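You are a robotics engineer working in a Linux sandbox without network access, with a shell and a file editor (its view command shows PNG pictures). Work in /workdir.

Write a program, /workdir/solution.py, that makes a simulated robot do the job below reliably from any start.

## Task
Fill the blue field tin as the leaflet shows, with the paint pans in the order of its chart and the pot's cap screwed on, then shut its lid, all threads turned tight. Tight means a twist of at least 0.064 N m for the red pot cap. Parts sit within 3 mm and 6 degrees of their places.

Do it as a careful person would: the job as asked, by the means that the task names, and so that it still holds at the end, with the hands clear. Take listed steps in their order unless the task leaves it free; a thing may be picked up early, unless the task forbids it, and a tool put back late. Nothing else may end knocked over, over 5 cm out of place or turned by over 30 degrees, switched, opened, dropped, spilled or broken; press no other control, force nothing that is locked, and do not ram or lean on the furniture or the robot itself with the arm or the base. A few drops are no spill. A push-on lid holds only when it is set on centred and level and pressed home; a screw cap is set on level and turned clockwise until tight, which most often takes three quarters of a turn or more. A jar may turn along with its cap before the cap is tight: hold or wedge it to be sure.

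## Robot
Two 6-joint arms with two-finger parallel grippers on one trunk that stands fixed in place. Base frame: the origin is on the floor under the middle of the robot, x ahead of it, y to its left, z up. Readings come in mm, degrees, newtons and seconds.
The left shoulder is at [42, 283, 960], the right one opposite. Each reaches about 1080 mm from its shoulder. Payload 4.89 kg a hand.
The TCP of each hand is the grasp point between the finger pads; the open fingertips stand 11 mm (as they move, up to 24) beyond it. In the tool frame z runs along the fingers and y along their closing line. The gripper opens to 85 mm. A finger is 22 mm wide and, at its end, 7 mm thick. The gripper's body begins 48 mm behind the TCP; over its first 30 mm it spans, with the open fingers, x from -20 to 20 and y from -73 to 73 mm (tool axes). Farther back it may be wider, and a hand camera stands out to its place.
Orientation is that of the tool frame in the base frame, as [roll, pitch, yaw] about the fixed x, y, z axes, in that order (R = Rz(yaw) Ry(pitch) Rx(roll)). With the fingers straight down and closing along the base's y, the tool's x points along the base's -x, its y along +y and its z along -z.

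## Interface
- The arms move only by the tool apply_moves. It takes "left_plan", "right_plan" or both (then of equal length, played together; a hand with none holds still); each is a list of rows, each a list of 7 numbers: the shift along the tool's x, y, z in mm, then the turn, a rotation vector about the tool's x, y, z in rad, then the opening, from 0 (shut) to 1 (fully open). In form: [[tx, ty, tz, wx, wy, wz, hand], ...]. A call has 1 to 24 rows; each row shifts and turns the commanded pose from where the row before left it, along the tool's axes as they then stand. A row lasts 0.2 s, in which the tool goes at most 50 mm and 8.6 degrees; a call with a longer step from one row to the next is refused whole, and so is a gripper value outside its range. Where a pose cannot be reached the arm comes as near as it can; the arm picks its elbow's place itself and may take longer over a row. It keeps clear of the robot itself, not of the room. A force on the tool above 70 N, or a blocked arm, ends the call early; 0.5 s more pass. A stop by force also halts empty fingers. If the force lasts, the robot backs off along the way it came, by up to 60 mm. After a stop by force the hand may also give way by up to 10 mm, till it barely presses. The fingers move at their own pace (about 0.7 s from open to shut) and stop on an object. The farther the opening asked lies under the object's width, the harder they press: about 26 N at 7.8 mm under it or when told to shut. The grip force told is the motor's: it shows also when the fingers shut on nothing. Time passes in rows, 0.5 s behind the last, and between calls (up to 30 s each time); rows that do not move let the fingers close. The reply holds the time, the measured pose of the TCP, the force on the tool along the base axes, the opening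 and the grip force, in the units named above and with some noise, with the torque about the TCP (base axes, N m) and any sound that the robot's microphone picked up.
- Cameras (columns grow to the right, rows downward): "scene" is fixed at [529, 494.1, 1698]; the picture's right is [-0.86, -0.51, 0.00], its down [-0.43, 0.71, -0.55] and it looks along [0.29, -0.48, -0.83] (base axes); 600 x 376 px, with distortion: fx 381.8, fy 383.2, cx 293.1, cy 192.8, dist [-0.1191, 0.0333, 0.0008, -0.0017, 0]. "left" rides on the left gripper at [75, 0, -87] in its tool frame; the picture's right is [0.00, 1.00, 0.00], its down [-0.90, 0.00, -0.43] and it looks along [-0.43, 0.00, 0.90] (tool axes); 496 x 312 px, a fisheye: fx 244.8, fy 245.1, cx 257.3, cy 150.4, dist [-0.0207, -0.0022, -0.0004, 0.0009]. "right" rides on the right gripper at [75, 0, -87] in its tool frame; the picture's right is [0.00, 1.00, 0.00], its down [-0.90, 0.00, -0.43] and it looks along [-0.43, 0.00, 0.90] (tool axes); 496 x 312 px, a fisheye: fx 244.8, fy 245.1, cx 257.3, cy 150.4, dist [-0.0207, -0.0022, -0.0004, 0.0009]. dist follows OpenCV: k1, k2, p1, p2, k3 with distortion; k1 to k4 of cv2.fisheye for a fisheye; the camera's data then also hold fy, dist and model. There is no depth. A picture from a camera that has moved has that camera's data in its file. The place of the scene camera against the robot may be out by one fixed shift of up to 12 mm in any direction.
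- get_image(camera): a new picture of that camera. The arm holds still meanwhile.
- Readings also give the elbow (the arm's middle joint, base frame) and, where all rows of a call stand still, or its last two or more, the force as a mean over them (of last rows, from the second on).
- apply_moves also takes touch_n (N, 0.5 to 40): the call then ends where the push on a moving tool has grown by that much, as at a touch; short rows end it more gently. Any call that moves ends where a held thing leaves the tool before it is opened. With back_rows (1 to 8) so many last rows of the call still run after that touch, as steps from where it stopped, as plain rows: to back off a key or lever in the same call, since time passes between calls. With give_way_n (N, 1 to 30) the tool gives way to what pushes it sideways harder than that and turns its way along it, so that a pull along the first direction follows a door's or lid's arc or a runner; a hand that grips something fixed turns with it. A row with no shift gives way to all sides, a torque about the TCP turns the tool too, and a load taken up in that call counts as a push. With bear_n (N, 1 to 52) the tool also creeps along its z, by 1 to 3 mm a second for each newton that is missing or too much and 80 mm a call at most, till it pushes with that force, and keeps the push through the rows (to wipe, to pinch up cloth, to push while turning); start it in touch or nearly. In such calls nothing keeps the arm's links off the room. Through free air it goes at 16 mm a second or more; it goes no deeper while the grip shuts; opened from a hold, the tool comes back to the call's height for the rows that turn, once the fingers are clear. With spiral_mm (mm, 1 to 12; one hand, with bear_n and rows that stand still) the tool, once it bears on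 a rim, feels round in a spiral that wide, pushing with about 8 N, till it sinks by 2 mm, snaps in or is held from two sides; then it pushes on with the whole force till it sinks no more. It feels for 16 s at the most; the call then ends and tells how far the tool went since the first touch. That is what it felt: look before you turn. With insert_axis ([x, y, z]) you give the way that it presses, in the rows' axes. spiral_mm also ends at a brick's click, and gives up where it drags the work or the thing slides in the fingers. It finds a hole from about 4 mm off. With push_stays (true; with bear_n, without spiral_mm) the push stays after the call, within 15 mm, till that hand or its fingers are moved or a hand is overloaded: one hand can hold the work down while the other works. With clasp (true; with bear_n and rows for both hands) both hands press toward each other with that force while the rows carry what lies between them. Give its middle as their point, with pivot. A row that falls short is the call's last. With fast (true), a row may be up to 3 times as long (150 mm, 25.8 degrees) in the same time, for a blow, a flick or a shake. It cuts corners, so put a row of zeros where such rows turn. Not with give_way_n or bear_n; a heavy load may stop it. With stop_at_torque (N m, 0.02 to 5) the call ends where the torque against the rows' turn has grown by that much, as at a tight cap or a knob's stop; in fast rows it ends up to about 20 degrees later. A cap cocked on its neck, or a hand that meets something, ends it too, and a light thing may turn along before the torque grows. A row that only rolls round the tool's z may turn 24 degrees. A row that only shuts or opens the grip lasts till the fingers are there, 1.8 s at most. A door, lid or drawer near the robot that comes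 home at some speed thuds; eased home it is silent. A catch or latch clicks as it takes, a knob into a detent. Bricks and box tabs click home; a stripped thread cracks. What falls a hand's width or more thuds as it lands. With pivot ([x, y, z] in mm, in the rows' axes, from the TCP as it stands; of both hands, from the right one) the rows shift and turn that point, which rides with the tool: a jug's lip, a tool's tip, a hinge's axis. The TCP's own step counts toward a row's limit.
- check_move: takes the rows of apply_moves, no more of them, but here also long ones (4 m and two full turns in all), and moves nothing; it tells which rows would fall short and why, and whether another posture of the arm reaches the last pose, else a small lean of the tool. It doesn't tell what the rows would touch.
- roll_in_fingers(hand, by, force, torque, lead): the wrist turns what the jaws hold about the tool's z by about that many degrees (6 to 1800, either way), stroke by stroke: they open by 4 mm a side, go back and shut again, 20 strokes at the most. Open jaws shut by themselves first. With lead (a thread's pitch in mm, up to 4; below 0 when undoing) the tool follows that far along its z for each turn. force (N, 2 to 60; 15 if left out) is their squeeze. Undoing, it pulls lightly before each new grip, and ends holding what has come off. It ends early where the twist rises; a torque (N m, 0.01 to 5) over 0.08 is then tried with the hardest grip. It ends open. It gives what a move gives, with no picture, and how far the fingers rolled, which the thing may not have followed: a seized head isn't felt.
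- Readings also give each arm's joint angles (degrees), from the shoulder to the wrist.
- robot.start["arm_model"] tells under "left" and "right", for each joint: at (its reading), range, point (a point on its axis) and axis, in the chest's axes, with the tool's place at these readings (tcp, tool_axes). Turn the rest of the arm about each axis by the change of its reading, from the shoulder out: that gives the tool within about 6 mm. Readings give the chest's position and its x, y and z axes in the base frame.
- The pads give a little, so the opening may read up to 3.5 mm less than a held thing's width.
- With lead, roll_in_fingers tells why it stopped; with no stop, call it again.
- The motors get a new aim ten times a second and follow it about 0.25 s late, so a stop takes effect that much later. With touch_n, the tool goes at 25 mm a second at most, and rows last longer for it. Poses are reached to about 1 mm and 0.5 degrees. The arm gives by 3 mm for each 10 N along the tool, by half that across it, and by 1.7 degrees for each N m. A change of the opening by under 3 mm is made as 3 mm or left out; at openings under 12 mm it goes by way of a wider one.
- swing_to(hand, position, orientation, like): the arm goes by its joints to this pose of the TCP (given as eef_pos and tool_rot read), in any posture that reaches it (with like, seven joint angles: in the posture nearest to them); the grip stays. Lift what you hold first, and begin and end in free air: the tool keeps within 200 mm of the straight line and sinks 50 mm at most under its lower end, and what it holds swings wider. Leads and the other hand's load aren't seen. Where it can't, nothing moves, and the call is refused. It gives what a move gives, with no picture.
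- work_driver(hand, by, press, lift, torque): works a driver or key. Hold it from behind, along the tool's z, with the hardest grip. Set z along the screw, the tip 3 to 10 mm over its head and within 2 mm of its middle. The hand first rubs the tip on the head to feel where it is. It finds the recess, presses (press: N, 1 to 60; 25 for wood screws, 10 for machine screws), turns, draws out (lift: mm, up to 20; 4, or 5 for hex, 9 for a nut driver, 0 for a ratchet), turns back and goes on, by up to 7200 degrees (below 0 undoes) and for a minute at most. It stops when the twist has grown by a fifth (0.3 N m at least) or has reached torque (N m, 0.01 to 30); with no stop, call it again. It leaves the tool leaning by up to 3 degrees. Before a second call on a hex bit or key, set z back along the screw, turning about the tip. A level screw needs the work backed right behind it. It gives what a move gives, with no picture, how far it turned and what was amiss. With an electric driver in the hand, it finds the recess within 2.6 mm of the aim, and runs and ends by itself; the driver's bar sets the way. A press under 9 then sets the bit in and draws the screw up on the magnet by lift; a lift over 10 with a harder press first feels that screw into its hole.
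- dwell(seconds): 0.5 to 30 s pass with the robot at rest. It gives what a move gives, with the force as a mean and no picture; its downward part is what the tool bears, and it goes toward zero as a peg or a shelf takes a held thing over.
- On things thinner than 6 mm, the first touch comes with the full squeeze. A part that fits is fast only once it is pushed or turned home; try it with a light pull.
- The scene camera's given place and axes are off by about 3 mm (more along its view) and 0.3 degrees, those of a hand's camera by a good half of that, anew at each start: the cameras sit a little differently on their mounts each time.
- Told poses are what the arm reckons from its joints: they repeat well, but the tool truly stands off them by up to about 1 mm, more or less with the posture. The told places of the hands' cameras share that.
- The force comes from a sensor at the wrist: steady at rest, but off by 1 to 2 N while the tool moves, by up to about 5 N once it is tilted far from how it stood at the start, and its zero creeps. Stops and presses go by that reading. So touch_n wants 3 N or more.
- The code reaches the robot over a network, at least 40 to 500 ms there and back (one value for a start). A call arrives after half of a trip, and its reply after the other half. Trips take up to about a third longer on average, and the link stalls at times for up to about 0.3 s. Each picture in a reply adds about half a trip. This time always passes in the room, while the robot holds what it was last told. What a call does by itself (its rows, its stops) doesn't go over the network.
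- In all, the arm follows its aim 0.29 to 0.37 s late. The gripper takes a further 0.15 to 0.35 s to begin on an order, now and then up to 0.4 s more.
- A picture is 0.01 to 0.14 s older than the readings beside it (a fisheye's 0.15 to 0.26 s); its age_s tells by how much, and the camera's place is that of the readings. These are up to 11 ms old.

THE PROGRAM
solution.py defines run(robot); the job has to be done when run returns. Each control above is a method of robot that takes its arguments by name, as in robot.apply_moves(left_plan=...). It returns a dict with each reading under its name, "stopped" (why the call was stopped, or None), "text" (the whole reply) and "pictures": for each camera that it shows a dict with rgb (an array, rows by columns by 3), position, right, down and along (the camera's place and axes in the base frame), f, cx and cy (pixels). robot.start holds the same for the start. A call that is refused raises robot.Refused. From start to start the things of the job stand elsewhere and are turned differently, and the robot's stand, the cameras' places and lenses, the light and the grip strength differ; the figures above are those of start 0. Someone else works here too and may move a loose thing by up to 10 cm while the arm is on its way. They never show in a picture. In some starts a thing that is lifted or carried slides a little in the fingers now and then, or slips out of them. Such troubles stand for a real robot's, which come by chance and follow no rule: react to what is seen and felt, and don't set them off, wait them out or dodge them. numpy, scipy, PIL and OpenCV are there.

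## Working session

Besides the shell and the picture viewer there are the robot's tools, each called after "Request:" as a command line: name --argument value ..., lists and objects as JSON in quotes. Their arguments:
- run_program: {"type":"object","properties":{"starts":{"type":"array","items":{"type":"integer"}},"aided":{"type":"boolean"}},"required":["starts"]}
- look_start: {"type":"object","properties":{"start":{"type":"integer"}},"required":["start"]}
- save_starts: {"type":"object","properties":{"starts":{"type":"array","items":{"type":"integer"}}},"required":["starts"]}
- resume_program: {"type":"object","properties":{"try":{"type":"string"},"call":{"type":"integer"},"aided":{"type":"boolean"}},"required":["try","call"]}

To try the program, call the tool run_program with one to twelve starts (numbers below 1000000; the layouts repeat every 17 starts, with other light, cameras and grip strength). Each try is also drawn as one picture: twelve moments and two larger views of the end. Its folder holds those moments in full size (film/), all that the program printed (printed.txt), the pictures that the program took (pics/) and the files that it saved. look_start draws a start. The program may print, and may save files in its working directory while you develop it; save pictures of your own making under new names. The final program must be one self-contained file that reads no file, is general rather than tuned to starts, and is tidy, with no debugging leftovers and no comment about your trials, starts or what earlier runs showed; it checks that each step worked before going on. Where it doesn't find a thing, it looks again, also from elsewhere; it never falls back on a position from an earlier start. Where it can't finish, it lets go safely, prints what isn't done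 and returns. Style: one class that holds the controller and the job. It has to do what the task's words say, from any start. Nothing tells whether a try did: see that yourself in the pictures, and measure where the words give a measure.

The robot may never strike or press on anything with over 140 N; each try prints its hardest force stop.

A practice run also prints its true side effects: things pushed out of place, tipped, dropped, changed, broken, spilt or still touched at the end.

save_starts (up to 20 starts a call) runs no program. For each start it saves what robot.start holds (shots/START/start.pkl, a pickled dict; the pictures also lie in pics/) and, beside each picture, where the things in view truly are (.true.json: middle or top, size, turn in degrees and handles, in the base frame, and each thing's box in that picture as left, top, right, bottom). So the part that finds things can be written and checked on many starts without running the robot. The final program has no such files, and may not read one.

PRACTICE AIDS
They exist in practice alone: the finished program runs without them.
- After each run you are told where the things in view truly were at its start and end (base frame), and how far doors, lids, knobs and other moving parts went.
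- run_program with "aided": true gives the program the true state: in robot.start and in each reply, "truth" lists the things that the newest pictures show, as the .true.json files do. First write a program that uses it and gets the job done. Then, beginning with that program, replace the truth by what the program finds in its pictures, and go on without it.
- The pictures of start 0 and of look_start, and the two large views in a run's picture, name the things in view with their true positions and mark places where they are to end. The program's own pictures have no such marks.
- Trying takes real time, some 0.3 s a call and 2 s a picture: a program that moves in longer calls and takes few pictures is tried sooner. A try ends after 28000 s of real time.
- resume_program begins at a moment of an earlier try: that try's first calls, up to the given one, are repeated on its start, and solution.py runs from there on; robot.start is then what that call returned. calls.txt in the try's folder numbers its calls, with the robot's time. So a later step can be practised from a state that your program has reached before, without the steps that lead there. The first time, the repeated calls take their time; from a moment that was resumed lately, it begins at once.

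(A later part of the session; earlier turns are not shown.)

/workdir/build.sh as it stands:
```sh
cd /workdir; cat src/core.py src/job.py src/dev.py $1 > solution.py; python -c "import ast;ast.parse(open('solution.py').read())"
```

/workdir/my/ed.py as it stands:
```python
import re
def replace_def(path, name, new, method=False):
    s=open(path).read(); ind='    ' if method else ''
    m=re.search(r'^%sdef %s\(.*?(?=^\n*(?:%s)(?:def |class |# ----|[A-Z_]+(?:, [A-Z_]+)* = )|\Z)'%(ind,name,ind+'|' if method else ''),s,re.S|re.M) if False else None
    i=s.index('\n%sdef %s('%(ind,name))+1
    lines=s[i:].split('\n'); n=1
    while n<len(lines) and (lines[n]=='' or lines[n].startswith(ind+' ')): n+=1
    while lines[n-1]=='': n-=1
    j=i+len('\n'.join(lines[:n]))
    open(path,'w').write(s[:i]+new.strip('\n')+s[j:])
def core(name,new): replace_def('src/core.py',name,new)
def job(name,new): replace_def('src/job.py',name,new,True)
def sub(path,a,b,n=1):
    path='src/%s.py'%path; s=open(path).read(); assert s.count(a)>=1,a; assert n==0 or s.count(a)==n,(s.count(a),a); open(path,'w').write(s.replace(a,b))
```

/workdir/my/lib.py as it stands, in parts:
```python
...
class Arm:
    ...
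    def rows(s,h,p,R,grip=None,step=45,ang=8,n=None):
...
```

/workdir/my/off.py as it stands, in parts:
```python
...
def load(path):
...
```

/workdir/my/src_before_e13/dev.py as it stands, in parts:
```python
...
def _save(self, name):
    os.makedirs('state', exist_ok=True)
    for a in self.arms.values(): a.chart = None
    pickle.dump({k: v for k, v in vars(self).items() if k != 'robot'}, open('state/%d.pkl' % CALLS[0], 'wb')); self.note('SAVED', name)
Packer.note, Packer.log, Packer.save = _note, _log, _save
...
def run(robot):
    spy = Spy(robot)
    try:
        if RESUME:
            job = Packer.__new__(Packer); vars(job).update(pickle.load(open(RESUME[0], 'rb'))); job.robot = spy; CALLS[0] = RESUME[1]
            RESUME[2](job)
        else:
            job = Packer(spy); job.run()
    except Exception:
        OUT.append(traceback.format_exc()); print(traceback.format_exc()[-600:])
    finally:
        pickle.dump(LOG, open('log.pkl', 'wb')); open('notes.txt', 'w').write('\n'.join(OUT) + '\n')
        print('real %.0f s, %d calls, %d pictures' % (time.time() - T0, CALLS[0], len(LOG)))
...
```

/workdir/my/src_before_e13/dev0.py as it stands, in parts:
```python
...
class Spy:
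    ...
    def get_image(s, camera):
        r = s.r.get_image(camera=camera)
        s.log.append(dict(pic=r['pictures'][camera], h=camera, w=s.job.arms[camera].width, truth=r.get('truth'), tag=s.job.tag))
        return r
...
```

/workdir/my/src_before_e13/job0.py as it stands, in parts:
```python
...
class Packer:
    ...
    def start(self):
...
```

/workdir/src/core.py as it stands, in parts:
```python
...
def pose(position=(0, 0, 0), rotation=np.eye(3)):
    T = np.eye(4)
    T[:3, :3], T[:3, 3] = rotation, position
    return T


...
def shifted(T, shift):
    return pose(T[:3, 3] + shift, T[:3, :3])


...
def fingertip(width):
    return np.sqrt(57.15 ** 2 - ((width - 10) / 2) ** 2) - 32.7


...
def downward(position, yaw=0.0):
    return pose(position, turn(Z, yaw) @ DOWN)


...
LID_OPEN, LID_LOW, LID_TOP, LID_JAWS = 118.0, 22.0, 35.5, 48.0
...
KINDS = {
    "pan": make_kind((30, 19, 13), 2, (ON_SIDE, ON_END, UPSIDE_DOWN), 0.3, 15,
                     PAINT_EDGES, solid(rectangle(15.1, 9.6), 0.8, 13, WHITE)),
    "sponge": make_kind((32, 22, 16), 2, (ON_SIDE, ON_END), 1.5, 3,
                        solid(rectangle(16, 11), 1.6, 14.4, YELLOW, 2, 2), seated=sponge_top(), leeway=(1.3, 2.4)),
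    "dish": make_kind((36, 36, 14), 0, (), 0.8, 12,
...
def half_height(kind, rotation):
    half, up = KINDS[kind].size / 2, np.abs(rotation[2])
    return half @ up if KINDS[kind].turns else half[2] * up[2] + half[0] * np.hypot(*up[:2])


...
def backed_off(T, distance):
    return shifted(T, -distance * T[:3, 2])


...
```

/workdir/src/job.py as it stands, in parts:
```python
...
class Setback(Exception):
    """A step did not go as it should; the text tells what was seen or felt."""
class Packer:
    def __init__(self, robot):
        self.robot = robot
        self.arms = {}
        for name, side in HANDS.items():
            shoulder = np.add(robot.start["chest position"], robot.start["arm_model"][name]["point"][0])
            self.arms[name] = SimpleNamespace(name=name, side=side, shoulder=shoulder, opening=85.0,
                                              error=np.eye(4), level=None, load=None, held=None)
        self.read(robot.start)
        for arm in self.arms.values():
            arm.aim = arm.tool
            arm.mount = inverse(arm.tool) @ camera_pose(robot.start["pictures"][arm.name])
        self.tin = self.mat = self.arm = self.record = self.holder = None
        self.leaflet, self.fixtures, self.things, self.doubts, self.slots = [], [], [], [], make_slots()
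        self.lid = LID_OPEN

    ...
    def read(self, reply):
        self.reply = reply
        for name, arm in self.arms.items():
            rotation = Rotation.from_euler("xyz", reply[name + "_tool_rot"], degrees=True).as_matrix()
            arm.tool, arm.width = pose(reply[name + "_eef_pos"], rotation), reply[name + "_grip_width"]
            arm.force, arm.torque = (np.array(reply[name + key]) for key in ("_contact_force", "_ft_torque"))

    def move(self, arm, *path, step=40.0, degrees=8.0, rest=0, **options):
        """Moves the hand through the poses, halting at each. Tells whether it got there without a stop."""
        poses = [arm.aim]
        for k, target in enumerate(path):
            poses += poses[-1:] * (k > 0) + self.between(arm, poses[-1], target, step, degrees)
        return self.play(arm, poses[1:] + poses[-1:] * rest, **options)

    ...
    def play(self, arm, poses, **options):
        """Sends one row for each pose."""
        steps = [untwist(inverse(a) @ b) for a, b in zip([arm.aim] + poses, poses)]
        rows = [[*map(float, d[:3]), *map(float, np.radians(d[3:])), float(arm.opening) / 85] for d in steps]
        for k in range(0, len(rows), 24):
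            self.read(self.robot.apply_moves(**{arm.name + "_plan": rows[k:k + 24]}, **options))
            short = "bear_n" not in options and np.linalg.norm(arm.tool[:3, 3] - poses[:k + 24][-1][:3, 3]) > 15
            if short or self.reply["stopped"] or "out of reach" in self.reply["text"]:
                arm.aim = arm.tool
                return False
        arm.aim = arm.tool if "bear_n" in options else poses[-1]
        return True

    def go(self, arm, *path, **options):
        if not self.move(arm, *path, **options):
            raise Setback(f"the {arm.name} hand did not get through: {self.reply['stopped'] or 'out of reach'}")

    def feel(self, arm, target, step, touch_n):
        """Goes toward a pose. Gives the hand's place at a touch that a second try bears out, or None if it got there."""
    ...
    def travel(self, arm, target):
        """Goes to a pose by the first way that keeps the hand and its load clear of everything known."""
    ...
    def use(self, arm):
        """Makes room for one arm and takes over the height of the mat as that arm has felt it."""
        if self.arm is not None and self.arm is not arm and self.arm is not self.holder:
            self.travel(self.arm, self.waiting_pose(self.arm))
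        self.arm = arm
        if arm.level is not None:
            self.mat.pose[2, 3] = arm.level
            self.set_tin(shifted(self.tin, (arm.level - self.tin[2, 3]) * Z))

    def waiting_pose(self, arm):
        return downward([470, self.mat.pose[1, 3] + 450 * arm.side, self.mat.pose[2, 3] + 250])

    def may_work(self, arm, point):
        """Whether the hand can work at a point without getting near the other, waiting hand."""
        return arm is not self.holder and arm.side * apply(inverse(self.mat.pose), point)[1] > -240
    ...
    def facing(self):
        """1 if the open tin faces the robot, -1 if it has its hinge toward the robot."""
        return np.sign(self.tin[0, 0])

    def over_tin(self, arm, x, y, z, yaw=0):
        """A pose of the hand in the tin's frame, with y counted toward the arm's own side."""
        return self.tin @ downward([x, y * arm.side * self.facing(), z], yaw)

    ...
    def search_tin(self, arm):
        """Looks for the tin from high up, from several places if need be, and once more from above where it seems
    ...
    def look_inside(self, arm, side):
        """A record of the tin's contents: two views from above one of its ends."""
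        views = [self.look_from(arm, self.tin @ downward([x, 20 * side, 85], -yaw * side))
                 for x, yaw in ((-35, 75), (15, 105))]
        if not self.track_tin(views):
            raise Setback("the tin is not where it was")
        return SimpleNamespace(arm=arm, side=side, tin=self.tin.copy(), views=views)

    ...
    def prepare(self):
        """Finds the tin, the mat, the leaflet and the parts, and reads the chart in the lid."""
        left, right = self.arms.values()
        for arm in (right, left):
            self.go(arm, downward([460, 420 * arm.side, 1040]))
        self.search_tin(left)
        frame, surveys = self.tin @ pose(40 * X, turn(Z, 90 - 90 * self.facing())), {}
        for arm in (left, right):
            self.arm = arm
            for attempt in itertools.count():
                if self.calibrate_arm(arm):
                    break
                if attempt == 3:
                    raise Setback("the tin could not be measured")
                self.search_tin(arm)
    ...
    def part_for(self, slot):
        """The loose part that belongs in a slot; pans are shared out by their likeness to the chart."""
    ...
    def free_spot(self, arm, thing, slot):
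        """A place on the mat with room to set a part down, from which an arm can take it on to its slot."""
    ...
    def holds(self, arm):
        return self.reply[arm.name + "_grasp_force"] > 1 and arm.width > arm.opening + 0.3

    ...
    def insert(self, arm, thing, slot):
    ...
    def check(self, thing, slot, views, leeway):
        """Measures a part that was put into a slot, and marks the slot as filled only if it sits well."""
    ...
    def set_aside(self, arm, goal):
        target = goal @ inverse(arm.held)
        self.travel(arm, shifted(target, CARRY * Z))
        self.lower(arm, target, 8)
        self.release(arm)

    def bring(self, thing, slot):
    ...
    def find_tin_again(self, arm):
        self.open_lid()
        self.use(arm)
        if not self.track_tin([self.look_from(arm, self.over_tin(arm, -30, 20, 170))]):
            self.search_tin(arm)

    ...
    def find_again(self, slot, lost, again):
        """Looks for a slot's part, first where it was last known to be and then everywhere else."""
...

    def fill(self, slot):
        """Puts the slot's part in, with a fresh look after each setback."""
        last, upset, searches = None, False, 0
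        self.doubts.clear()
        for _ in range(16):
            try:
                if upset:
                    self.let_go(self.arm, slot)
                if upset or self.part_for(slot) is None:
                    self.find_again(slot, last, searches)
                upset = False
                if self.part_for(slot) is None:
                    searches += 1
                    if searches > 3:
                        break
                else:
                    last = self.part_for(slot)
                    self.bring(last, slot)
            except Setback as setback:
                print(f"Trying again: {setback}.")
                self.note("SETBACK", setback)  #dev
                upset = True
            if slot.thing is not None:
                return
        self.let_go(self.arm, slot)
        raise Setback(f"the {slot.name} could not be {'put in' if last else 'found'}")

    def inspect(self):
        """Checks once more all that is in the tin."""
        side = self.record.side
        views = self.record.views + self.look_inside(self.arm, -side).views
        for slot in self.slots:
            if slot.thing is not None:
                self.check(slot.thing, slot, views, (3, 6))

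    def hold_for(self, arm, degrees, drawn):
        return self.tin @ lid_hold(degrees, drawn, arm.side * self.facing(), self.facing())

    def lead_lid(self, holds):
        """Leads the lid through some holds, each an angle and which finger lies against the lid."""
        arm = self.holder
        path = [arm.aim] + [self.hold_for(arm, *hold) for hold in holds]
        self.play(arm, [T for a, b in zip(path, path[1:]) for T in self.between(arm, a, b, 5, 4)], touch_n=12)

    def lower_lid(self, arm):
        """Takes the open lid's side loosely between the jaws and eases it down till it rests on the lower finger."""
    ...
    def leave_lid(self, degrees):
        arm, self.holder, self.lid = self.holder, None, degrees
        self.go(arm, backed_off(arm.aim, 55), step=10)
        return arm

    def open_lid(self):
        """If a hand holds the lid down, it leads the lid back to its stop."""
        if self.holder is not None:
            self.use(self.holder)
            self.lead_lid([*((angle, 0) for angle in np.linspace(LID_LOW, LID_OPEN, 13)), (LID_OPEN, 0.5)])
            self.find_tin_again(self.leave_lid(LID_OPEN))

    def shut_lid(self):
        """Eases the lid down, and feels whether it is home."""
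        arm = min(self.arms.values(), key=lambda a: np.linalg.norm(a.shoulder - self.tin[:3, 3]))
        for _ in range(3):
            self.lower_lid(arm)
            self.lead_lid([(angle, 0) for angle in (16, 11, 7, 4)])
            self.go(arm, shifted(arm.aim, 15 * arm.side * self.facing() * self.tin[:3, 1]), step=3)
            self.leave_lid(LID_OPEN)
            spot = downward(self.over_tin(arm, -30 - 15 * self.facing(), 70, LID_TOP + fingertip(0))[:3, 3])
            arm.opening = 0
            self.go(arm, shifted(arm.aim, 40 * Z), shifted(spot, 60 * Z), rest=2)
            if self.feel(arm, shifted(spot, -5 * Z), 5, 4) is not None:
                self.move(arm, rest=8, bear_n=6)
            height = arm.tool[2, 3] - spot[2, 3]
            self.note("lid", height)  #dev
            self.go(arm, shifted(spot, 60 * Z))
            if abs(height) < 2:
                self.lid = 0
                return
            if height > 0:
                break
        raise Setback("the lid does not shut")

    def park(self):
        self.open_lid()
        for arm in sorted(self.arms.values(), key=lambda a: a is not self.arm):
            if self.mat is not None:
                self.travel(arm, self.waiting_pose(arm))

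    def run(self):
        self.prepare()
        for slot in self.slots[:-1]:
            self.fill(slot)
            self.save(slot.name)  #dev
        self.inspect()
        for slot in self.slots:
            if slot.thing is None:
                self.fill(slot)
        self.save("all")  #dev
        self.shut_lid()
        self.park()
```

```bash
cd /workdir && cat > my/e14.py <<'EOF'
import sys; sys.path.insert(0,'my')
from ed import *
sub('job','''        self.tin = self.mat = self.arm = self.record = self.holder = None
''','''        self.arm = self.arms["left"]
        self.tin = self.mat = self.record = self.holder = None
''')
sub('job','''            self.read(self.robot.apply_moves(**{arm.name + "_plan": rows[k:k + 24]}, **options))
''','''            try:
                self.read(self.robot.apply_moves(**{arm.name + "_plan": rows[k:k + 24]}, **options))
            except self.robot.Refused as refusal:
                arm.aim = arm.tool
                raise Setback(f"a move was refused ({refusal})") from refusal
''')
sub('job','if self.arm is not None and self.arm is not arm and self.arm is not self.holder:','if self.arm is not arm and self.arm is not self.holder:')
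job('waiting_pose','''
    def waiting_pose(self, arm):
        _, y, z = (0, 0, 790) if self.mat is None else self.mat.pose[:3, 3]
        return downward([470, y + 450 * arm.side, z + 250])
''')
sub('job','''        for arm in (right, left):
            self.go(arm, downward([460, 420 * arm.side, 1040]))
        self.search_tin(left)
''','''        self.park()
        self.arm, self.things = left, []
        self.search_tin(left)
''')
job('let_go','''
    def let_go(self):
        """After a setback: draws the hand back, and puts down on the mat whatever it still holds."""
        arm, thing = self.arm, self.arm.load
        if thing is not None:
            thing.pose = arm.tool @ arm.held
            if not self.holds(arm):
                arm.load = None
        if arm is not self.holder:
            self.move(arm, backed_off(arm.tool, 20), shifted(backed_off(arm.tool, 20), 20 * Z), step=10, touch_n=10)
        if arm.load is not None:
            slot, R = next(s for s in self.slots if s.kind == thing.kind), (downward([0, 0, 0]) @ arm.held)[:3, :3]
            self.set_aside(arm, pose(self.free_spot(arm, thing, slot) + half_height(thing.kind, R) * Z, R))
''')
job('fill','''
    def fill(self, slot):
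        """Tries to put the slot's part in, with a fresh look after each setback."""
        last, upset, searches = None, False, 0
        self.doubts.clear()
        for _ in range(12):
            try:
                if upset:
                    self.let_go()
                if upset or self.part_for(slot) is None:
                    self.find_again(slot, last, searches)
                upset = False
                if self.part_for(slot) is None:
                    searches += 1
                else:
                    last = self.part_for(slot)
                    self.bring(last, slot)
            except Setback as setback:
                print(f"Trying again: {setback}.")
                self.note("SETBACK", setback)  #dev
                upset = True
            if slot.thing is not None or searches == 3:
                break
        if upset:
            self.let_go()
        self.save(slot.name)  #dev

    def fill_all(self, slots):
        """Fills the empty slots kind by kind; what does not work gets a second turn after the others of its kind."""
        for kind in KINDS:
            group = [slot for slot in slots if slot.kind == kind]
            for slot in 2 * group:
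                if slot.thing is None:
                    self.fill(slot)
            for slot in group:
                if slot.thing is None:
                    raise Setback(f"the {slot.name} could not be put in")
''')
job('inspect','''
    def inspect(self):
        """Checks once more all that is in the tin."""
        self.find_tin_again(self.arm)
        views = [view for side in (1, -1) for view in self.look_inside(self.arm, side).views]
        for slot in self.slots:
            if slot.thing is not None:
                self.check(slot.thing, slot, views, (3, 6))
''')
job('shut_lid','''
    def shut_lid(self):
        """Eases the lid down, and feels whether it is home."""
        arm = min(self.arms.values(), key=lambda a: np.linalg.norm(a.shoulder - self.tin[:3, 3]))
        self.lower_lid(arm)
        self.lead_lid([(angle, 0) for angle in (16, 11, 7, 4)])
        self.go(arm, shifted(arm.aim, 15 * arm.side * self.facing() * self.tin[:3, 1]), step=3)
        self.leave_lid(LID_OPEN)
        spot = downward(self.over_tin(arm, -30 - 15 * self.facing(), 70, LID_TOP + fingertip(0))[:3, 3])
        arm.opening = 0
        self.go(arm, shifted(arm.aim, 40 * Z), shifted(spot, 60 * Z), rest=2)
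        if self.feel(arm, shifted(spot, -5 * Z), 5, 4) is not None:
            self.move(arm, rest=8, bear_n=6)
        height = arm.tool[2, 3] - spot[2, 3]
        self.note("lid", height)  #dev
        self.go(arm, shifted(spot, 60 * Z))
        if height < -2:
            raise Setback("the lid has not come down")
        self.lid = 0 if height < 2 else LID_LOW
''')
job('park','''
    def park(self):
        self.open_lid()
        for arm in sorted(self.arms.values(), key=lambda a: a is not self.arm):
            self.travel(arm, self.waiting_pose(arm))

    def persist(self, step):
        """Does a step, and begins it anew after a setback, twice at most."""
        for _ in range(2):
            try:
                return step()
            except Setback as setback:
                print(f"Trying again: {setback}.")
                self.note("SETBACK", setback)  #dev
                self.let_go()
        step()
''')
job('run','''
    def run(self):
        try:
            self.persist(self.prepare)
            self.fill_all(self.slots[:-1])
            self.persist(self.inspect)
            self.fill_all(self.slots)
            self.persist(self.shut_lid)
        except Setback as setback:
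            print(f"Giving up: {setback}.")
        try:
            if self.lid != 0:
                self.let_go()
            self.persist(self.park)
        except Setback as setback:
            print(f"The hands may not be clear: {setback}.")
        undone = [f"the {slot.name} is not in its place" for slot in self.slots if slot.thing is None]
        undone += ["the lid is not shut"] * (self.lid != 0)
        print(f"Not done: {'; '.join(undone)}." if undone else "The tin is filled and shut.")


def run(robot):
    Packer(robot).run()
''')
sub('dev','''            job = Packer(spy); job.run()
''','''            job = Packer(spy); job.run()
        robot.get_image(camera='scene')
''')
sub('dev','''    for a in self.arms.values(): a.chart = None
''','''    for a in self.arms.values(): a.chart = None
''')
EOF
python my/e14.py; sh build.sh; python - <<'EOF'
import pickle,glob
for f in sorted(glob.glob('/workdir/shots/*/start.pkl'),key=lambda s:int(s.split('/')[-2])):
    s=pickle.load(open(f,'rb')); print(f.split('/')[-2],s['left_eef_pos'],s['left_tool_rot'],s['right_eef_pos'],s['right_tool_rot'])
EOF
```

```text
0 [512.8, 225.9, 1034.3] [180.0, -0.1, 179.9] [400.6, -603.0, 1002.9] [-179.9, 0.0, -180.0]
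1 [625.2, 296.9, 1051.1] [-180.0, -0.1, 179.9] [635.9, -148.4, 1046.2] [180.0, 0.0, 180.0]
2 [655.9, 306.5, 997.0] [180.0, 0.0, 179.9] [527.6, -188.2, 1057.9] [179.9, 0.0, -180.0]
3 [491.7, 343.8, 1093.1] [180.0, -0.2, -179.9] [615.3, -122.2, 1066.2] [180.0, 0.0, 180.0]
4 [484.4, 281.9, 1096.1] [-180.0, -0.1, -179.8] [614.3, -187.5, 1064.8] [-180.0, 0.0, -180.0]
5 [591.1, 392.0, 1056.4] [180.0, 0.0, -180.0] [556.9, -68.0, 1094.5] [179.9, 0.1, 179.9]
6 [590.1, 257.6, 1077.4] [180.0, 0.0, -180.0] [530.7, -180.3, 1046.2] [-180.0, -0.1, 179.9]
7 [530.0, 181.8, 1033.6] [180.0, 0.0, -180.0] [654.2, -243.0, 1066.3] [-180.0, 0.0, 180.0]
8 [559.7, 355.7, 1051.8] [-180.0, 0.0, -180.0] [650.6, -167.6, 1037.4] [-180.0, 0.1, 180.0]
9 [631.8, 248.7, 1013.8] [-180.0, -0.1, -180.0] [514.0, -223.9, 1061.3] [-180.0, 0.0, 179.9]
10 [544.0, 135.5, 1039.2] [180.0, 0.0, -180.0] [709.3, -296.8, 1017.9] [180.0, 0.0, 180.0]
11 [707.9, 331.7, 997.7] [180.0, 0.0, -180.0] [556.9, -212.3, 998.8] [180.0, 0.0, 180.0]
12 [591.6, 453.7, 1093.2] [180.0, 0.0, -180.0] [546.7, -126.9, 1077.7] [179.9, 0.1, 179.9]
13 [488.1, 275.7, 1098.2] [180.0, 0.0, -180.0] [663.5, -227.1, 1040.1] [180.0, 0.0, 180.0]
14 [692.8, 412.6, 1066.2] [180.0, 0.0, 180.0] [598.3, -143.9, 1039.6] [-180.0, 0.0, -180.0]
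15 [570.1, 305.5, 1050.9] [-180.0, 0.0, -180.0] [543.2, -137.7, 1080.6] [-180.0, 0.0, 180.0]
16 [519.0, 212.1, 1042.2] [-180.0, 0.0, -180.0] [708.0, -275.9, 1018.3] [180.0, 0.0, -180.0]
35 [625.7, 310.0, 1045.2] [-180.0, -0.1, -180.0] [523.1, -201.8, 1042.5] [180.0, 0.0, -180.0]
37 [656.7, 367.7, 1035.7] [180.0, 0.0, -180.0] [575.9, -188.2, 1068.6] [180.0, 0.0, 180.0]
39 [533.4, 373.7, 1090.1] [179.9, 0.1, -179.9] [548.1, -119.2, 1093.6] [179.8, 0.0, -180.0]
42 [622.1, 456.0, 1008.2] [180.0, 0.0, -180.0] [540.3, -149.9, 1070.6] [180.0, 0.0, 180.0]
```

Request:
run_program --starts '[62,69,70,56,61,63,64,65,66,67]' --aided true

```text
start 62: the program ran to its end; ended at 2605 s after 1130 calls; force stops 0; side effects: none; picture: runs/027_start62/film.png
truly, at the start (base frame, mm): blue field tin middle [863.0, -15.0, 769.0], turned 89.0 degrees; yellow paint pan middle [782.0, -230.0, 764.0], turned -30.0 degrees; orange paint pan middle [721.0, 222.0, 764.0], turned 147.0 degrees; red paint pan middle [732.0, -273.0, 764.0], turned 21.0 degrees; pink paint pan middle [721.0, 334.0, 764.0], turned 15.0 degrees; purple paint pan middle [820.0, 238.0, 764.0], turned -103.0 degrees; blue paint pan middle [874.0, -165.0, 764.0], turned -67.0 degrees; teal paint pan middle [734.0, 383.0, 756.0], turned -136.0 degrees; green paint pan middle [821.0, -345.0, 764.0], turned 124.0 degrees; beige paint pan middle [766.0, 311.0, 764.0], turned -148.0 degrees; brown paint pan middle [794.0, -162.0, 764.0], turned 106.0 degrees; grey paint pan middle [722.0, -395.0, 756.0], turned 48.0 degrees; black paint pan middle [760.0, 200.0, 764.0], turned -177.0 degrees; small wiping sponge middle [882.0, 392.0, 758.0], turned -52.0 degrees; little mixing dish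 middle [822.0, 346.0, 765.0], turned 56.0 degrees; square water pot middle [781.0, -290.0, 770.0], turned -85.0 degrees
truly, at the end (base frame, mm): blue field tin middle [866.0, -13.0, 769.0], turned 89.0 degrees; yellow paint pan middle [839.0, -81.0, 768.0], turned 89.0 degrees; orange paint pan middle [840.0, -59.0, 768.0], turned -91.0 degrees; red paint pan middle [840.0, -36.0, 768.0], turned 89.0 degrees; pink paint pan middle [841.0, -14.0, 768.0], turned 89.0 degrees; purple paint pan middle [841.0, 9.0, 768.0], turned 89.0 degrees; blue paint pan middle [841.0, 32.0, 768.0], turned 89.0 degrees; teal paint pan middle [893.0, -82.0, 768.0], turned 89.0 degrees; green paint pan middle [893.0, -59.0, 768.0], turned -91.0 degrees; beige paint pan middle [894.0, -37.0, 768.0], turned -91.0 degrees; brown paint pan middle [895.0, -14.0, 768.0], turned 89.0 degrees; grey paint pan middle [895.0, 8.0, 768.0], turned 89.0 degrees; black paint pan middle [895.0, 30.0, 768.0], turned -91.0 degrees; small wiping sponge middle [746.0, 167.0, 766.0], turned -60.0 degrees; little mixing dish middle [823.0, 346.0, 765.0], turned 56.0 degrees; square water pot middle [782.0, -290.0, 770.0], turned -85.0 degrees
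Trying again: the fingers did not shut well on the pan.
Trying again: the left hand did not get through: stopped in row 24 (left hand): the held thing left the tool; the commanded pose is now the measured one.
Trying again: the right hand has no free way.
Trying again: the right hand has no free way.
Trying again: the right hand has no free way.
Trying again: the right hand has no free way.
Trying again: the right hand has no free way.
Trying again: the right hand has no free way.
Trying again: the right hand has no free way.
Trying again: the right hand has no free way.
Trying again: the right hand has no free way.
Trying again: the right hand has no free way.
Trying again: the right hand has no free way.
Trying again: the right hand has no free way.
Trying again: the right hand has no free way.
Trying again: the right hand has no free way.
Trying again: the right hand has no free way.
Trying again: the right hand has no free way.
Trying again: the right hand has no free way.
Trying again: the right hand has no free way.
Trying again: the right hand has no free way.
Trying again: the right hand has no free way.
Trying again: the right hand has no free way.
Trying again: the right hand has no free way.
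Trying again: the right hand has no free way.
Trying again: the right hand has no free way.
Trying again: the right hand has no free way.
Trying again: the right hand has no free way.
Giving up: the sponge could not be put in.
Not done: the sponge is not in its place; the dish is not in its place; the pot is not in its place; the cap is not in its place; the brush is not in its place; the lid is not shut.
real 3458 s, 1129 calls, 296 pictures

start 69: the program ran to its end; ended at 946 s after 570 calls; force stops 0; side effects: none; picture: runs/027_start69/film.png
truly, at the start (base frame, mm): blue field tin middle [788.0, -5.0, 769.0], turned -90.0 degrees; yellow paint pan middle [872.0, -397.0, 756.0], turned 164.0 degrees; orange paint pan middle [866.0, 383.0, 756.0], turned 180.0 degrees; red paint pan middle [885.0, -239.0, 764.0], turned 175.0 degrees; pink paint pan middle [799.0, 273.0, 764.0], turned 2.0 degrees; purple paint pan middle [726.0, 164.0, 764.0], turned -78.0 degrees; blue paint pan middle [731.0, -220.0, 764.0], turned 75.0 degrees; teal paint pan middle [767.0, 344.0, 764.0], turned -84.0 degrees; green paint pan middle [924.0, -215.0, 764.0], turned 89.0 degrees; beige paint pan middle [759.0, 249.0, 764.0], turned -138.0 degrees; brown paint pan middle [826.0, -335.0, 764.0], turned 148.0 degrees; grey paint pan middle [869.0, -321.0, 764.0], turned 4.0 degrees; black paint pan middle [863.0, 269.0, 764.0], turned -20.0 degrees; small wiping sponge middle [787.0, 395.0, 758.0], turned -54.0 degrees; little mixing dish middle [831.0, 188.0, 765.0], turned 125.0 degrees; square water pot middle [925.0, -293.0, 770.0], turned -79.0 degrees
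truly, at the end (base frame, mm): blue field tin middle [794.0, -6.0, 769.0], turned -90.0 degrees; yellow paint pan middle [819.0, 62.0, 768.0], turned -90.0 degrees; orange paint pan middle [819.0, 39.0, 768.0], turned 90.0 degrees; red paint pan middle [819.0, 17.0, 768.0], turned 90.0 degrees; pink paint pan middle [820.0, -6.0, 768.0], turned 90.0 degrees; purple paint pan middle [820.0, -28.0, 768.0], turned -90.0 degrees; blue paint pan middle [820.0, -51.0, 768.0], turned 90.0 degrees; teal paint pan middle [765.0, 62.0, 768.0], turned 90.0 degrees; green paint pan middle [765.0, 39.0, 768.0], turned 90.0 degrees; beige paint pan middle [765.0, 17.0, 768.0], turned -90.0 degrees; brown paint pan middle [765.0, -5.0, 768.0], turned 90.0 degrees; grey paint pan middle [765.0, -28.0, 768.0], turned -90.0 degrees; black paint pan middle [766.0, -51.0, 768.0], turned 90.0 degrees; small wiping sponge middle [762.0, 92.0, 770.0], turned 90.0 degrees; little mixing dish middle [764.0, -94.0, 769.0], turned 30.0 degrees; square water pot middle [821.0, -93.0, 774.0], turned -1.0 degrees
The tin is filled and shut.
real 1435 s, 569 calls, 116 pictures

start 70: the program ran to its end; ended at 1090 s after 602 calls; force stops 0; side effects: none; picture: runs/027_start70/film.png
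truly, at the start (base frame, mm): blue field tin middle [738.0, -55.0, 769.0], turned -90.0 degrees; yellow paint pan middle [723.0, -324.0, 764.0], turned 98.0 degrees; orange paint pan middle [670.0, 95.0, 764.0], turned -173.0 degrees; red paint pan middle [876.0, -247.0, 764.0], turned 159.0 degrees; pink paint pan middle [731.0, 106.0, 764.0], turned 130.0 degrees; purple paint pan middle [700.0, 157.0, 764.0], turned 21.0 degrees; blue paint pan middle [675.0, -319.0, 764.0], turned 71.0 degrees; teal paint pan middle [768.0, 197.0, 764.0], turned -75.0 degrees; green paint pan middle [750.0, -450.0, 756.0], turned -55.0 degrees; beige paint pan middle [730.0, 336.0, 756.0], turned 148.0 degrees; brown paint pan middle [799.0, -317.0, 764.0], turned 44.0 degrees; grey paint pan middle [868.0, -343.0, 764.0], turned -138.0 degrees; black paint pan middle [685.0, 281.0, 764.0], turned 152.0 degrees; small wiping sponge middle [803.0, 340.0, 758.0], turned 152.0 degrees; little mixing dish middle [775.0, 275.0, 765.0], turned -90.0 degrees; square water pot middle [828.0, -241.0, 770.0], turned -153.0 degrees
truly, at the end (base frame, mm): blue field tin middle [741.0, -54.0, 769.0], turned -90.0 degrees; yellow paint pan middle [767.0, 15.0, 768.0], turned -90.0 degrees; orange paint pan middle [767.0, -8.0, 768.0], turned -90.0 degrees; red paint pan middle [767.0, -30.0, 768.0], turned -90.0 degrees; pink paint pan middle [767.0, -53.0, 768.0], turned -90.0 degrees; purple paint pan middle [767.0, -75.0, 768.0], turned 90.0 degrees; blue paint pan middle [767.0, -98.0, 768.0], turned 90.0 degrees; teal paint pan middle [713.0, 15.0, 768.0], turned 90.0 degrees; green paint pan middle [713.0, -8.0, 768.0], turned -90.0 degrees; beige paint pan middle [713.0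, -30.0, 768.0], turned -90.0 degrees; brown paint pan middle [713.0, -53.0, 768.0], turned -90.0 degrees; grey paint pan middle [713.0, -75.0, 768.0], turned -90.0 degrees; black paint pan middle [713.0, -98.0, 768.0], turned -90.0 degrees; small wiping sponge middle [710.0, 45.0, 770.0], turned -90.0 degrees; little mixing dish middle [711.0, -141.0, 769.0], turned 4.0 degrees; square water pot middle [769.0, -141.0, 774.0], turned -1.0 degrees
The tin is filled and shut.
real 1557 s, 601 calls, 126 pictures

start 56: the program ran to its end; ended at 934 s after 521 calls; force stops 0; side effects: none; picture: runs/027_start56/film.png
truly, at the start (base frame, mm): blue field tin middle [788.0, 95.0, 769.0], turned -90.0 degrees; yellow paint pan middle [754.0, -299.0, 756.0], turned -136.0 degrees; orange paint pan middle [728.0, 377.0, 764.0], turned 28.0 degrees; red paint pan middle [872.0, -195.0, 764.0], turned -34.0 degrees; pink paint pan middle [862.0, 305.0, 764.0], turned 28.0 degrees; purple paint pan middle [813.0, 299.0, 764.0], turned 9.0 degrees; blue paint pan middle [890.0, -81.0, 764.0], turned 92.0 degrees; teal paint pan middle [802.0, 349.0, 764.0], turned -5.0 degrees; green paint pan middle [926.0, -163.0, 764.0], turned -92.0 degrees; beige paint pan middle [757.0, 312.0, 764.0], turned -90.0 degrees; brown paint pan middle [876.0, -137.0, 764.0], turned 30.0 degrees; grey paint pan middle [800.0, -163.0, 764.0], turned 167.0 degrees; black paint pan middle [864.0, 493.0, 756.0], turned 146.0 degrees; small wiping sponge middle [756.0, 450.0, 766.0], turned -65.0 degrees; little mixing dish middle [825.0, 425.0, 765.0], turned -90.0 degrees; square water pot middle [892.0, -245.0, 770.0], turned 10.0 degrees
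truly, at the end (base frame, mm): blue field tin middle [792.0, 91.0, 769.0], turned -90.0 degrees; yellow paint pan middle [817.0, 160.0, 768.0], turned -90.0 degrees; orange paint pan middle [818.0, 137.0, 768.0], turned 90.0 degrees; red paint pan middle [818.0, 115.0, 768.0], turned 91.0 degrees; pink paint pan middle [818.0, 92.0, 768.0], turned 90.0 degrees; purple paint pan middle [817.0, 70.0, 768.0], turned -89.0 degrees; blue paint pan middle [818.0, 47.0, 768.0], turned 90.0 degrees; teal paint pan middle [764.0, 160.0, 768.0], turned 90.0 degrees; green paint pan middle [764.0, 137.0, 768.0], turned -90.0 degrees; beige paint pan middle [764.0, 115.0, 768.0], turned -90.0 degrees; brown paint pan middle [764.0, 93.0, 768.0], turned 90.0 degrees; grey paint pan middle [764.0, 70.0, 768.0], turned -90.0 degrees; black paint pan middle [764.0, 47.0, 768.0], turned -90.0 degrees; small wiping sponge middle [761.0, 190.0, 770.0], turned -90.0 degrees; little mixing dish middle [762.0, 5.0, 769.0], turned -178.0 degrees; square water pot middle [819.0, 4.0, 774.0], turned 89.0 degrees
ution.py", line 1614, in persist
    return step()
  File "solution.py", line 1554, in inspect
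    self.check(slot.thing, slot, views, (3, 6))
    ~~~~~~~~~~^^^^^^^^^^^^^^^^^^^^^^^^^^^^^^^^^
  File "solution.py", line 1423, in check
    goal = min((T for _, T in self.goals(slot)), key=lambda T: np.linalg.norm(untwist(inverse(T) @ thing.pose)))
                              ~~~~~~~~~~^^^^^^
  File "solution.py", line 1193, in goals
    place[:2, 3] = apply(self.under(slot).pose, 12 * Z)[:2]
                         ^^^^^^^^^^^^^^^^^^^^^
AttributeError: 'NoneType' object has no attribute 'pose'

real 1400 s, 521 calls, 110 pictures

start 61: the program ran to its end; ended at 1085 s after 567 calls; force stops 0; side effects: none; picture: runs/027_start61/film.png
truly, at the start (base frame, mm): blue field tin middle [738.0, -105.0, 769.0], turned -90.0 degrees; yellow paint pan middle [667.0, -293.0, 764.0], turned -161.0 degrees; orange paint pan middle [707.0, 164.0, 764.0], turned -90.0 degrees; red paint pan middle [830.0, -241.0, 764.0], turned -105.0 degrees; pink paint pan middle [820.0, 109.0, 764.0], turned -172.0 degrees; purple paint pan middle [679.0, 232.0, 764.0], turned -35.0 degrees; blue paint pan middle [762.0, -367.0, 764.0], turned -111.0 degrees; teal paint pan middle [688.0, 73.0, 764.0], turned 25.0 degrees; green paint pan middle [670.0, -469.0, 764.0], turned -44.0 degrees; beige paint pan middle [751.0, 111.0, 764.0], turned -84.0 degrees; brown paint pan middle [825.0, -350.0, 764.0], turned -20.0 degrees; grey paint pan middle [704.0, -416.0, 764.0], turned -130.0 degrees; black paint pan middle [775.0, 60.0, 764.0], turned -90.0 degrees; small wiping sponge middle [727.0, 241.0, 766.0], turned 148.0 degrees; little mixing dish middle [816.0, 259.0, 765.0], turned -62.0 degrees; square water pot middle [785.0, -489.0, 767.0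], turned -128.0 degrees
truly, at the end (base frame, mm): blue field tin middle [743.0, -102.0, 769.0], turned -90.0 degrees; yellow paint pan middle [769.0, -33.0, 768.0], turned -90.0 degrees; orange paint pan middle [769.0, -56.0, 768.0], turned 90.0 degrees; red paint pan middle [769.0, -78.0, 768.0], turned 90.0 degrees; pink paint pan middle [769.0, -101.0, 768.0], turned -90.0 degrees; purple paint pan middle [769.0, -124.0, 768.0], turned -90.0 degrees; blue paint pan middle [769.0, -146.0, 768.0], turned 91.0 degrees; teal paint pan middle [714.0, -34.0, 768.0], turned -90.0 degrees; green paint pan middle [715.0, -57.0, 768.0], turned -89.0 degrees; beige paint pan middle [715.0, -79.0, 768.0], turned -90.0 degrees; brown paint pan middle [715.0, -101.0, 768.0], turned 91.0 degrees; grey paint pan middle [715.0, -124.0, 768.0], turned 90.0 degrees; black paint pan middle [715.0, -147.0, 768.0], turned 90.0 degrees; small wiping sponge middle [711.0, -4.0, 770.0], turned -90.0 degrees; little mixing dish middle [713.0, -189.0, 769.0], turned 15.0 degrees; square water pot middle [771.0, -189.0, 774.0], turned -1.0 degrees
The tin is filled and shut.
real 1577 s, 566 calls, 125 pictures

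start 63: the program ran to its end; ended at 1211 s after 691 calls; force stops 0; side effects: none; picture: runs/027_start63/film.png
truly, at the start (base frame, mm): blue field tin middle [788.0, 95.0, 769.0], turned -90.0 degrees; yellow paint pan middle [724.0, -126.0, 764.0], turned 28.0 degrees; orange paint pan middle [847.0, 377.0, 764.0], turned 149.0 degrees; red paint pan middle [836.0, -169.0, 764.0], turned -177.0 degrees; pink paint pan middle [904.0, 461.0, 764.0], turned 83.0 degrees; purple paint pan middle [757.0, 260.0, 764.0], turned -90.0 degrees; blue paint pan middle [934.0, -160.0, 764.0], turned -175.0 degrees; teal paint pan middle [801.0, 491.0, 756.0], turned 168.0 degrees; green paint pan middle [842.0, -304.0, 756.0], turned 73.0 degrees; beige paint pan middle [754.0, 360.0, 764.0], turned 82.0 degrees; brown paint pan middle [843.0, -226.0, 764.0], turned 156.0 degrees; grey paint pan middle [896.0, -79.0, 764.0], turned -175.0 degrees; black paint pan middle [812.0, 264.0, 764.0], turned -74.0 degrees; small wiping sponge middle [743.0, 312.0, 766.0], turned 43.0 degrees; little mixing dish middle [853.0, 495.0, 757.0], turned -90.0 degrees; square water pot middle [722.0, -230.0, 770.0], turned -36.0 degrees
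truly, at the end (base frame, mm): blue field tin middle [794.0, 82.0, 769.0], turned -89.0 degrees; yellow paint pan middle [818.0, 151.0, 768.0], turned -88.0 degrees; orange paint pan middle [819.0, 129.0, 768.0], turned -89.0 degrees; red paint pan middle [819.0, 107.0, 768.0], turned -89.0 degrees; pink paint pan middle [820.0, 84.0, 768.0], turned 91.0 degrees; purple paint pan middle [820.0, 61.0, 768.0], turned -89.0 degrees; blue paint pan middle [821.0, 39.0, 768.0], turned -89.0 degrees; teal paint pan middle [764.0, 150.0, 768.0], turned 91.0 degrees; green paint pan middle [765.0, 128.0, 768.0], turned 91.0 degrees; beige paint pan middle [765.0, 105.0, 768.0], turned 91.0 degrees; brown paint pan middle [766.0, 83.0, 768.0], turned -89.0 degrees; grey paint pan middle [766.0, 60.0, 768.0], turned -89.0 degrees; black paint pan middle [767.0, 37.0, 768.0], turned -89.0 degrees; small wiping sponge middle [761.0, 180.0, 770.0], turned -89.0 degrees; little mixing dish middle [766.0, -5.0, 769.0], turned -148.0 degrees; square water pot middle [824.0, -4.0, 774.0], turned -90.0 degrees
Trying again: the paint pan 11 is not to be seen in its place.
The tin is filled and shut.
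real 1741 s, 690 calls, 136 pictures

start 64: the program ran to its end; ended at 1333 s after 662 calls; force stops 0; side effects: none; picture: runs/027_start64/film.png
truly, at the start (base frame, mm): blue field tin middle [688.0, -55.0, 769.0], turned -90.0 degrees; yellow paint pan middle [790.0, -384.0, 764.0], turned 85.0 degrees; orange paint pan middle [639.0, 345.0, 756.0], turned -148.0 degrees; red paint pan middle [747.0, -259.0, 764.0], turned -162.0 degrees; pink paint pan middle [690.0, 342.0, 756.0], turned -85.0 degrees; purple paint pan middle [633.0, 231.0, 764.0], turned -21.0 degrees; blue paint pan middle [758.0, -208.0, 764.0], turned -31.0 degrees; teal paint pan middle [678.0, 228.0, 764.0], turned 139.0 degrees; green paint pan middle [636.0, -451.0, 756.0], turned -10.0 degrees; beige paint pan middle [764.0, 239.0, 764.0], turned -140.0 degrees; brown paint pan middle [657.0, -220.0, 764.0], turned -90.0 degrees; grey paint pan middle [804.0, -439.0, 756.0], turned 75.0 degrees; black paint pan middle [741.0, 101.0, 764.0], turned 36.0 degrees; small wiping sponge middle [627.0, 183.0, 766.0], turned -15.0 degrees; little mixing dish middle [779.0, 306.0, 765.0], turned -83.0 degrees; square water pot middle [831.0, -213.0, 770.0], turned -144.0 degrees
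truly, at the end (base frame, mm): blue field tin middle [695.0, -58.0, 769.0], turned -90.0 degrees; yellow paint pan middle [721.0, 10.0, 768.0], turned 90.0 degrees; orange paint pan middle [720.0, -12.0, 768.0], turned 90.0 degrees; red paint pan middle [721.0, -35.0, 768.0], turned -90.0 degrees; pink paint pan middle [721.0, -57.0, 768.0], turned 90.0 degrees; purple paint pan middle [721.0, -80.0, 768.0], turned -90.0 degrees; blue paint pan middle [720.0, -102.0, 768.0], turned -90.0 degrees; teal paint pan middle [667.0, 10.0, 768.0], turned -90.0 degrees; green paint pan middle [667.0, -12.0, 768.0], turned -90.0 degrees; beige paint pan middle [667.0, -35.0, 768.0], turned 90.0 degrees; brown paint pan middle [667.0, -57.0, 768.0], turned 90.0 degrees; grey paint pan middle [667.0, -80.0, 768.0], turned 90.0 degrees; black paint pan middle [667.0, -102.0, 768.0], turned 90.0 degrees; small wiping sponge middle [664.0, 40.0, 770.0], turned -90.0 degrees; little mixing dish middle [665.0, -145.0, 769.0], turned -166.0 degrees; square water pot middle [723.0, -145.0, 774.0], turned -1.0 degrees
Trying again: the left hand did not get through: stopped in row 6 (left hand): the held thing left the tool; the commanded pose is now the measured one.
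The tin is filled and shut.
real 1903 s, 661 calls, 134 pictures

start 65: the program ran to its end; ended at 953 s after 519 calls; force stops 0; side effects: none; picture: runs/027_start65/film.png
truly, at the start (base frame, mm): blue field tin middle [638.0, -5.0, 769.0], turned -90.0 degrees; yellow paint pan middle [768.0, -287.0, 764.0], turned -83.0 degrees; orange paint pan middle [683.0, 262.0, 764.0], turned -136.0 degrees; red paint pan middle [568.0, -367.0, 764.0], turned 140.0 degrees; pink paint pan middle [740.0, 361.0, 764.0], turned -61.0 degrees; purple paint pan middle [579.0, 182.0, 764.0], turned 158.0 degrees; blue paint pan middle [692.0, -390.0, 760.0], turned -147.0 degrees; teal paint pan middle [641.0, 384.0, 756.0], turned 121.0 degrees; green paint pan middle [728.0, -163.0, 764.0], turned 130.0 degrees; beige paint pan middle [710.0, 212.0, 764.0], turned 138.0 degrees; brown paint pan middle [641.0, -194.0, 764.0], turned -31.0 degrees; grey paint pan middle [687.0, -228.0, 764.0], turned -14.0 degrees; black paint pan middle [654.0, 200.0, 764.0], turned 106.0 degrees; small wiping sponge middle [599.0, 286.0, 766.0], turned 8.0 degrees; little mixing dish middle [675.0, 325.0, 765.0], turned -90.0 degrees; square water pot middle [620.0, -373.0, 770.0], turned 48.0 degrees
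truly, at the end (base frame, mm): blue field tin middle [644.0, -10.0, 769.0], turned -90.0 degrees; yellow paint pan middle [669.0, 59.0, 768.0], turned -90.0 degrees; orange paint pan middle [669.0, 36.0, 768.0], turned -89.0 degrees; red paint pan middle [669.0, 14.0, 768.0], turned 90.0 degrees; pink paint pan middle [670.0, -10.0, 768.0], turned 90.0 degrees; purple paint pan middle [669.0, -32.0, 768.0], turned -90.0 degrees; blue paint pan middle [670.0, -54.0, 768.0], turned 91.0 degrees; teal paint pan middle [615.0, 58.0, 768.0], turned 90.0 degrees; green paint pan middle [615.0, 35.0, 768.0], turned -90.0 degrees; beige paint pan middle [615.0, 13.0, 768.0], turned 90.0 degrees; brown paint pan middle [615.0, -9.0, 768.0], turned -89.0 degrees; grey paint pan middle [616.0, -32.0, 768.0], turned -90.0 degrees; black paint pan middle [616.0, -55.0, 768.0], turned 90.0 degrees; small wiping sponge middle [611.0, 88.0, 770.0], turned -89.0 degrees; little mixing dish middle [614.0, -98.0, 769.0], turned -180.0 degrees; square water pot middle [672.0, -97.0, 774.0], turned 179.0 degrees
ution.py", line 1614, in persist
    return step()
  File "solution.py", line 1554, in inspect
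    self.check(slot.thing, slot, views, (3, 6))
    ~~~~~~~~~~^^^^^^^^^^^^^^^^^^^^^^^^^^^^^^^^^
  File "solution.py", line 1423, in check
    goal = min((T for _, T in self.goals(slot)), key=lambda T: np.linalg.norm(untwist(inverse(T) @ thing.pose)))
                              ~~~~~~~~~~^^^^^^
  File "solution.py", line 1193, in goals
    place[:2, 3] = apply(self.under(slot).pose, 12 * Z)[:2]
                         ^^^^^^^^^^^^^^^^^^^^^
AttributeError: 'NoneType' object has no attribute 'pose'

real 1363 s, 519 calls, 108 pictures

start 66: the program ran to its end; ended at 906 s after 521 calls; force stops 0; side effects: none; picture: runs/027_start66/film.png
truly, at the start (base frame, mm): blue field tin middle [788.0, 45.0, 769.0], turned -90.0 degrees; yellow paint pan middle [826.0, -150.0, 764.0], turned -123.0 degrees; orange paint pan middle [759.0, 215.0, 764.0], turned -156.0 degrees; red paint pan middle [740.0, -116.0, 764.0], turned 81.0 degrees; pink paint pan middle [728.0, 284.0, 764.0], turned -98.0 degrees; purple paint pan middle [749.0, 428.0, 761.0], turned 49.0 degrees; blue paint pan middle [820.0, -354.0, 756.0], turned 169.0 degrees; teal paint pan middle [831.0, 439.0, 756.0], turned -146.0 degrees; green paint pan middle [719.0, -237.0, 764.0], turned -29.0 degrees; beige paint pan middle [826.0, 213.0, 764.0], turned -177.0 degrees; brown paint pan middle [744.0, -323.0, 764.0], turned 156.0 degrees; grey paint pan middle [815.0, -265.0, 764.0], turned 155.0 degrees; black paint pan middle [857.0, 381.0, 764.0], turned 125.0 degrees; small wiping sponge middle [773.0, 261.0, 766.0], turned 96.0 degrees; little mixing dish middle [859.0, 323.0, 765.0], turned 171.0 degrees; square water pot middle [920.0, -267.0, 770.0], turned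 92.0 degrees
truly, at the end (base frame, mm): blue field tin middle [792.0, 44.0, 769.0], turned -90.0 degrees; yellow paint pan middle [818.0, 113.0, 768.0], turned 90.0 degrees; orange paint pan middle [818.0, 90.0, 768.0], turned -90.0 degrees; red paint pan middle [818.0, 67.0, 768.0], turned 90.0 degrees; pink paint pan middle [818.0, 45.0, 768.0], turned 90.0 degrees; purple paint pan middle [818.0, 22.0, 768.0], turned 90.0 degrees; blue paint pan middle [819.0, 0.0, 768.0], turned 90.0 degrees; teal paint pan middle [764.0, 112.0, 768.0], turned -90.0 degrees; green paint pan middle [764.0, 90.0, 768.0], turned -90.0 degrees; beige paint pan middle [764.0, 67.0, 768.0], turned -90.0 degrees; brown paint pan middle [764.0, 45.0, 768.0], turned -90.0 degrees; grey paint pan middle [764.0, 22.0, 768.0], turned -90.0 degrees; black paint pan middle [764.0, 0.0, 768.0], turned 91.0 degrees; small wiping sponge middle [761.0, 143.0, 770.0], turned 90.0 degrees; little mixing dish middle [763.0, -43.0, 769.0], turned 77.0 degrees; square water pot middle [820.0, -43.0, 774.0], turned 179.0 degrees
The tin is filled and shut.
real 1301 s, 520 calls, 113 pictures

start 67: the program ran to its end; ended at 963 s after 554 calls; force stops 0; side effects: none; picture: runs/027_start67/film.png
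truly, at the start (base frame, mm): blue field tin middle [688.0, -105.0, 769.0], turned -90.0 degrees; yellow paint pan middle [779.0, -411.0, 764.0], turned -10.0 degrees; orange paint pan middle [715.0, 59.0, 764.0], turned -12.0 degrees; red paint pan middle [625.0, -483.0, 760.0], turned 93.0 degrees; pink paint pan middle [725.0, 112.0, 764.0], turned -90.0 degrees; purple paint pan middle [629.0, 55.0, 764.0], turned 83.0 degrees; blue paint pan middle [801.0, -489.0, 761.0], turned -149.0 degrees; teal paint pan middle [807.0, 274.0, 760.0], turned 87.0 degrees; green paint pan middle [672.0, -416.0, 764.0], turned 132.0 degrees; beige paint pan middle [669.0, 233.0, 764.0], turned 79.0 degrees; brown paint pan middle [673.0, -318.0, 764.0], turned -59.0 degrees; grey paint pan middle [838.0, -369.0, 764.0], turned -173.0 degrees; black paint pan middle [641.0, 109.0, 764.0], turned -13.0 degrees; small wiping sponge middle [646.0, 282.0, 762.0], turned -50.0 degrees; little mixing dish middle [746.0, 259.0, 765.0], turned 162.0 degrees; square water pot middle [793.0, -268.0, 770.0], turned 67.0 degrees
truly, at the end (base frame, mm): blue field tin middle [690.0, -103.0, 769.0], turned -90.0 degrees; yellow paint pan middle [716.0, -34.0, 768.0], turned -90.0 degrees; orange paint pan middle [716.0, -57.0, 768.0], turned -90.0 degrees; red paint pan middle [716.0, -80.0, 768.0], turned 89.0 degrees; pink paint pan middle [715.0, -102.0, 768.0], turned 90.0 degrees; purple paint pan middle [716.0, -124.0, 768.0], turned -90.0 degrees; blue paint pan middle [716.0, -147.0, 768.0], turned 90.0 degrees; teal paint pan middle [662.0, -34.0, 768.0], turned -90.0 degrees; green paint pan middle [661.0, -57.0, 768.0], turned 90.0 degrees; beige paint pan middle [662.0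, -79.0, 768.0], turned -90.0 degrees; brown paint pan middle [661.0, -102.0, 768.0], turned -90.0 degrees; grey paint pan middle [662.0, -124.0, 768.0], turned -91.0 degrees; black paint pan middle [662.0, -147.0, 768.0], turned 90.0 degrees; small wiping sponge middle [659.0, -4.0, 770.0], turned -89.0 degrees; little mixing dish middle [660.0, -190.0, 769.0], turned -107.0 degrees; square water pot middle [718.0, -190.0, 774.0], turned -91.0 degrees
The tin is filled and shut.
real 1427 s, 553 calls, 126 pictures
```

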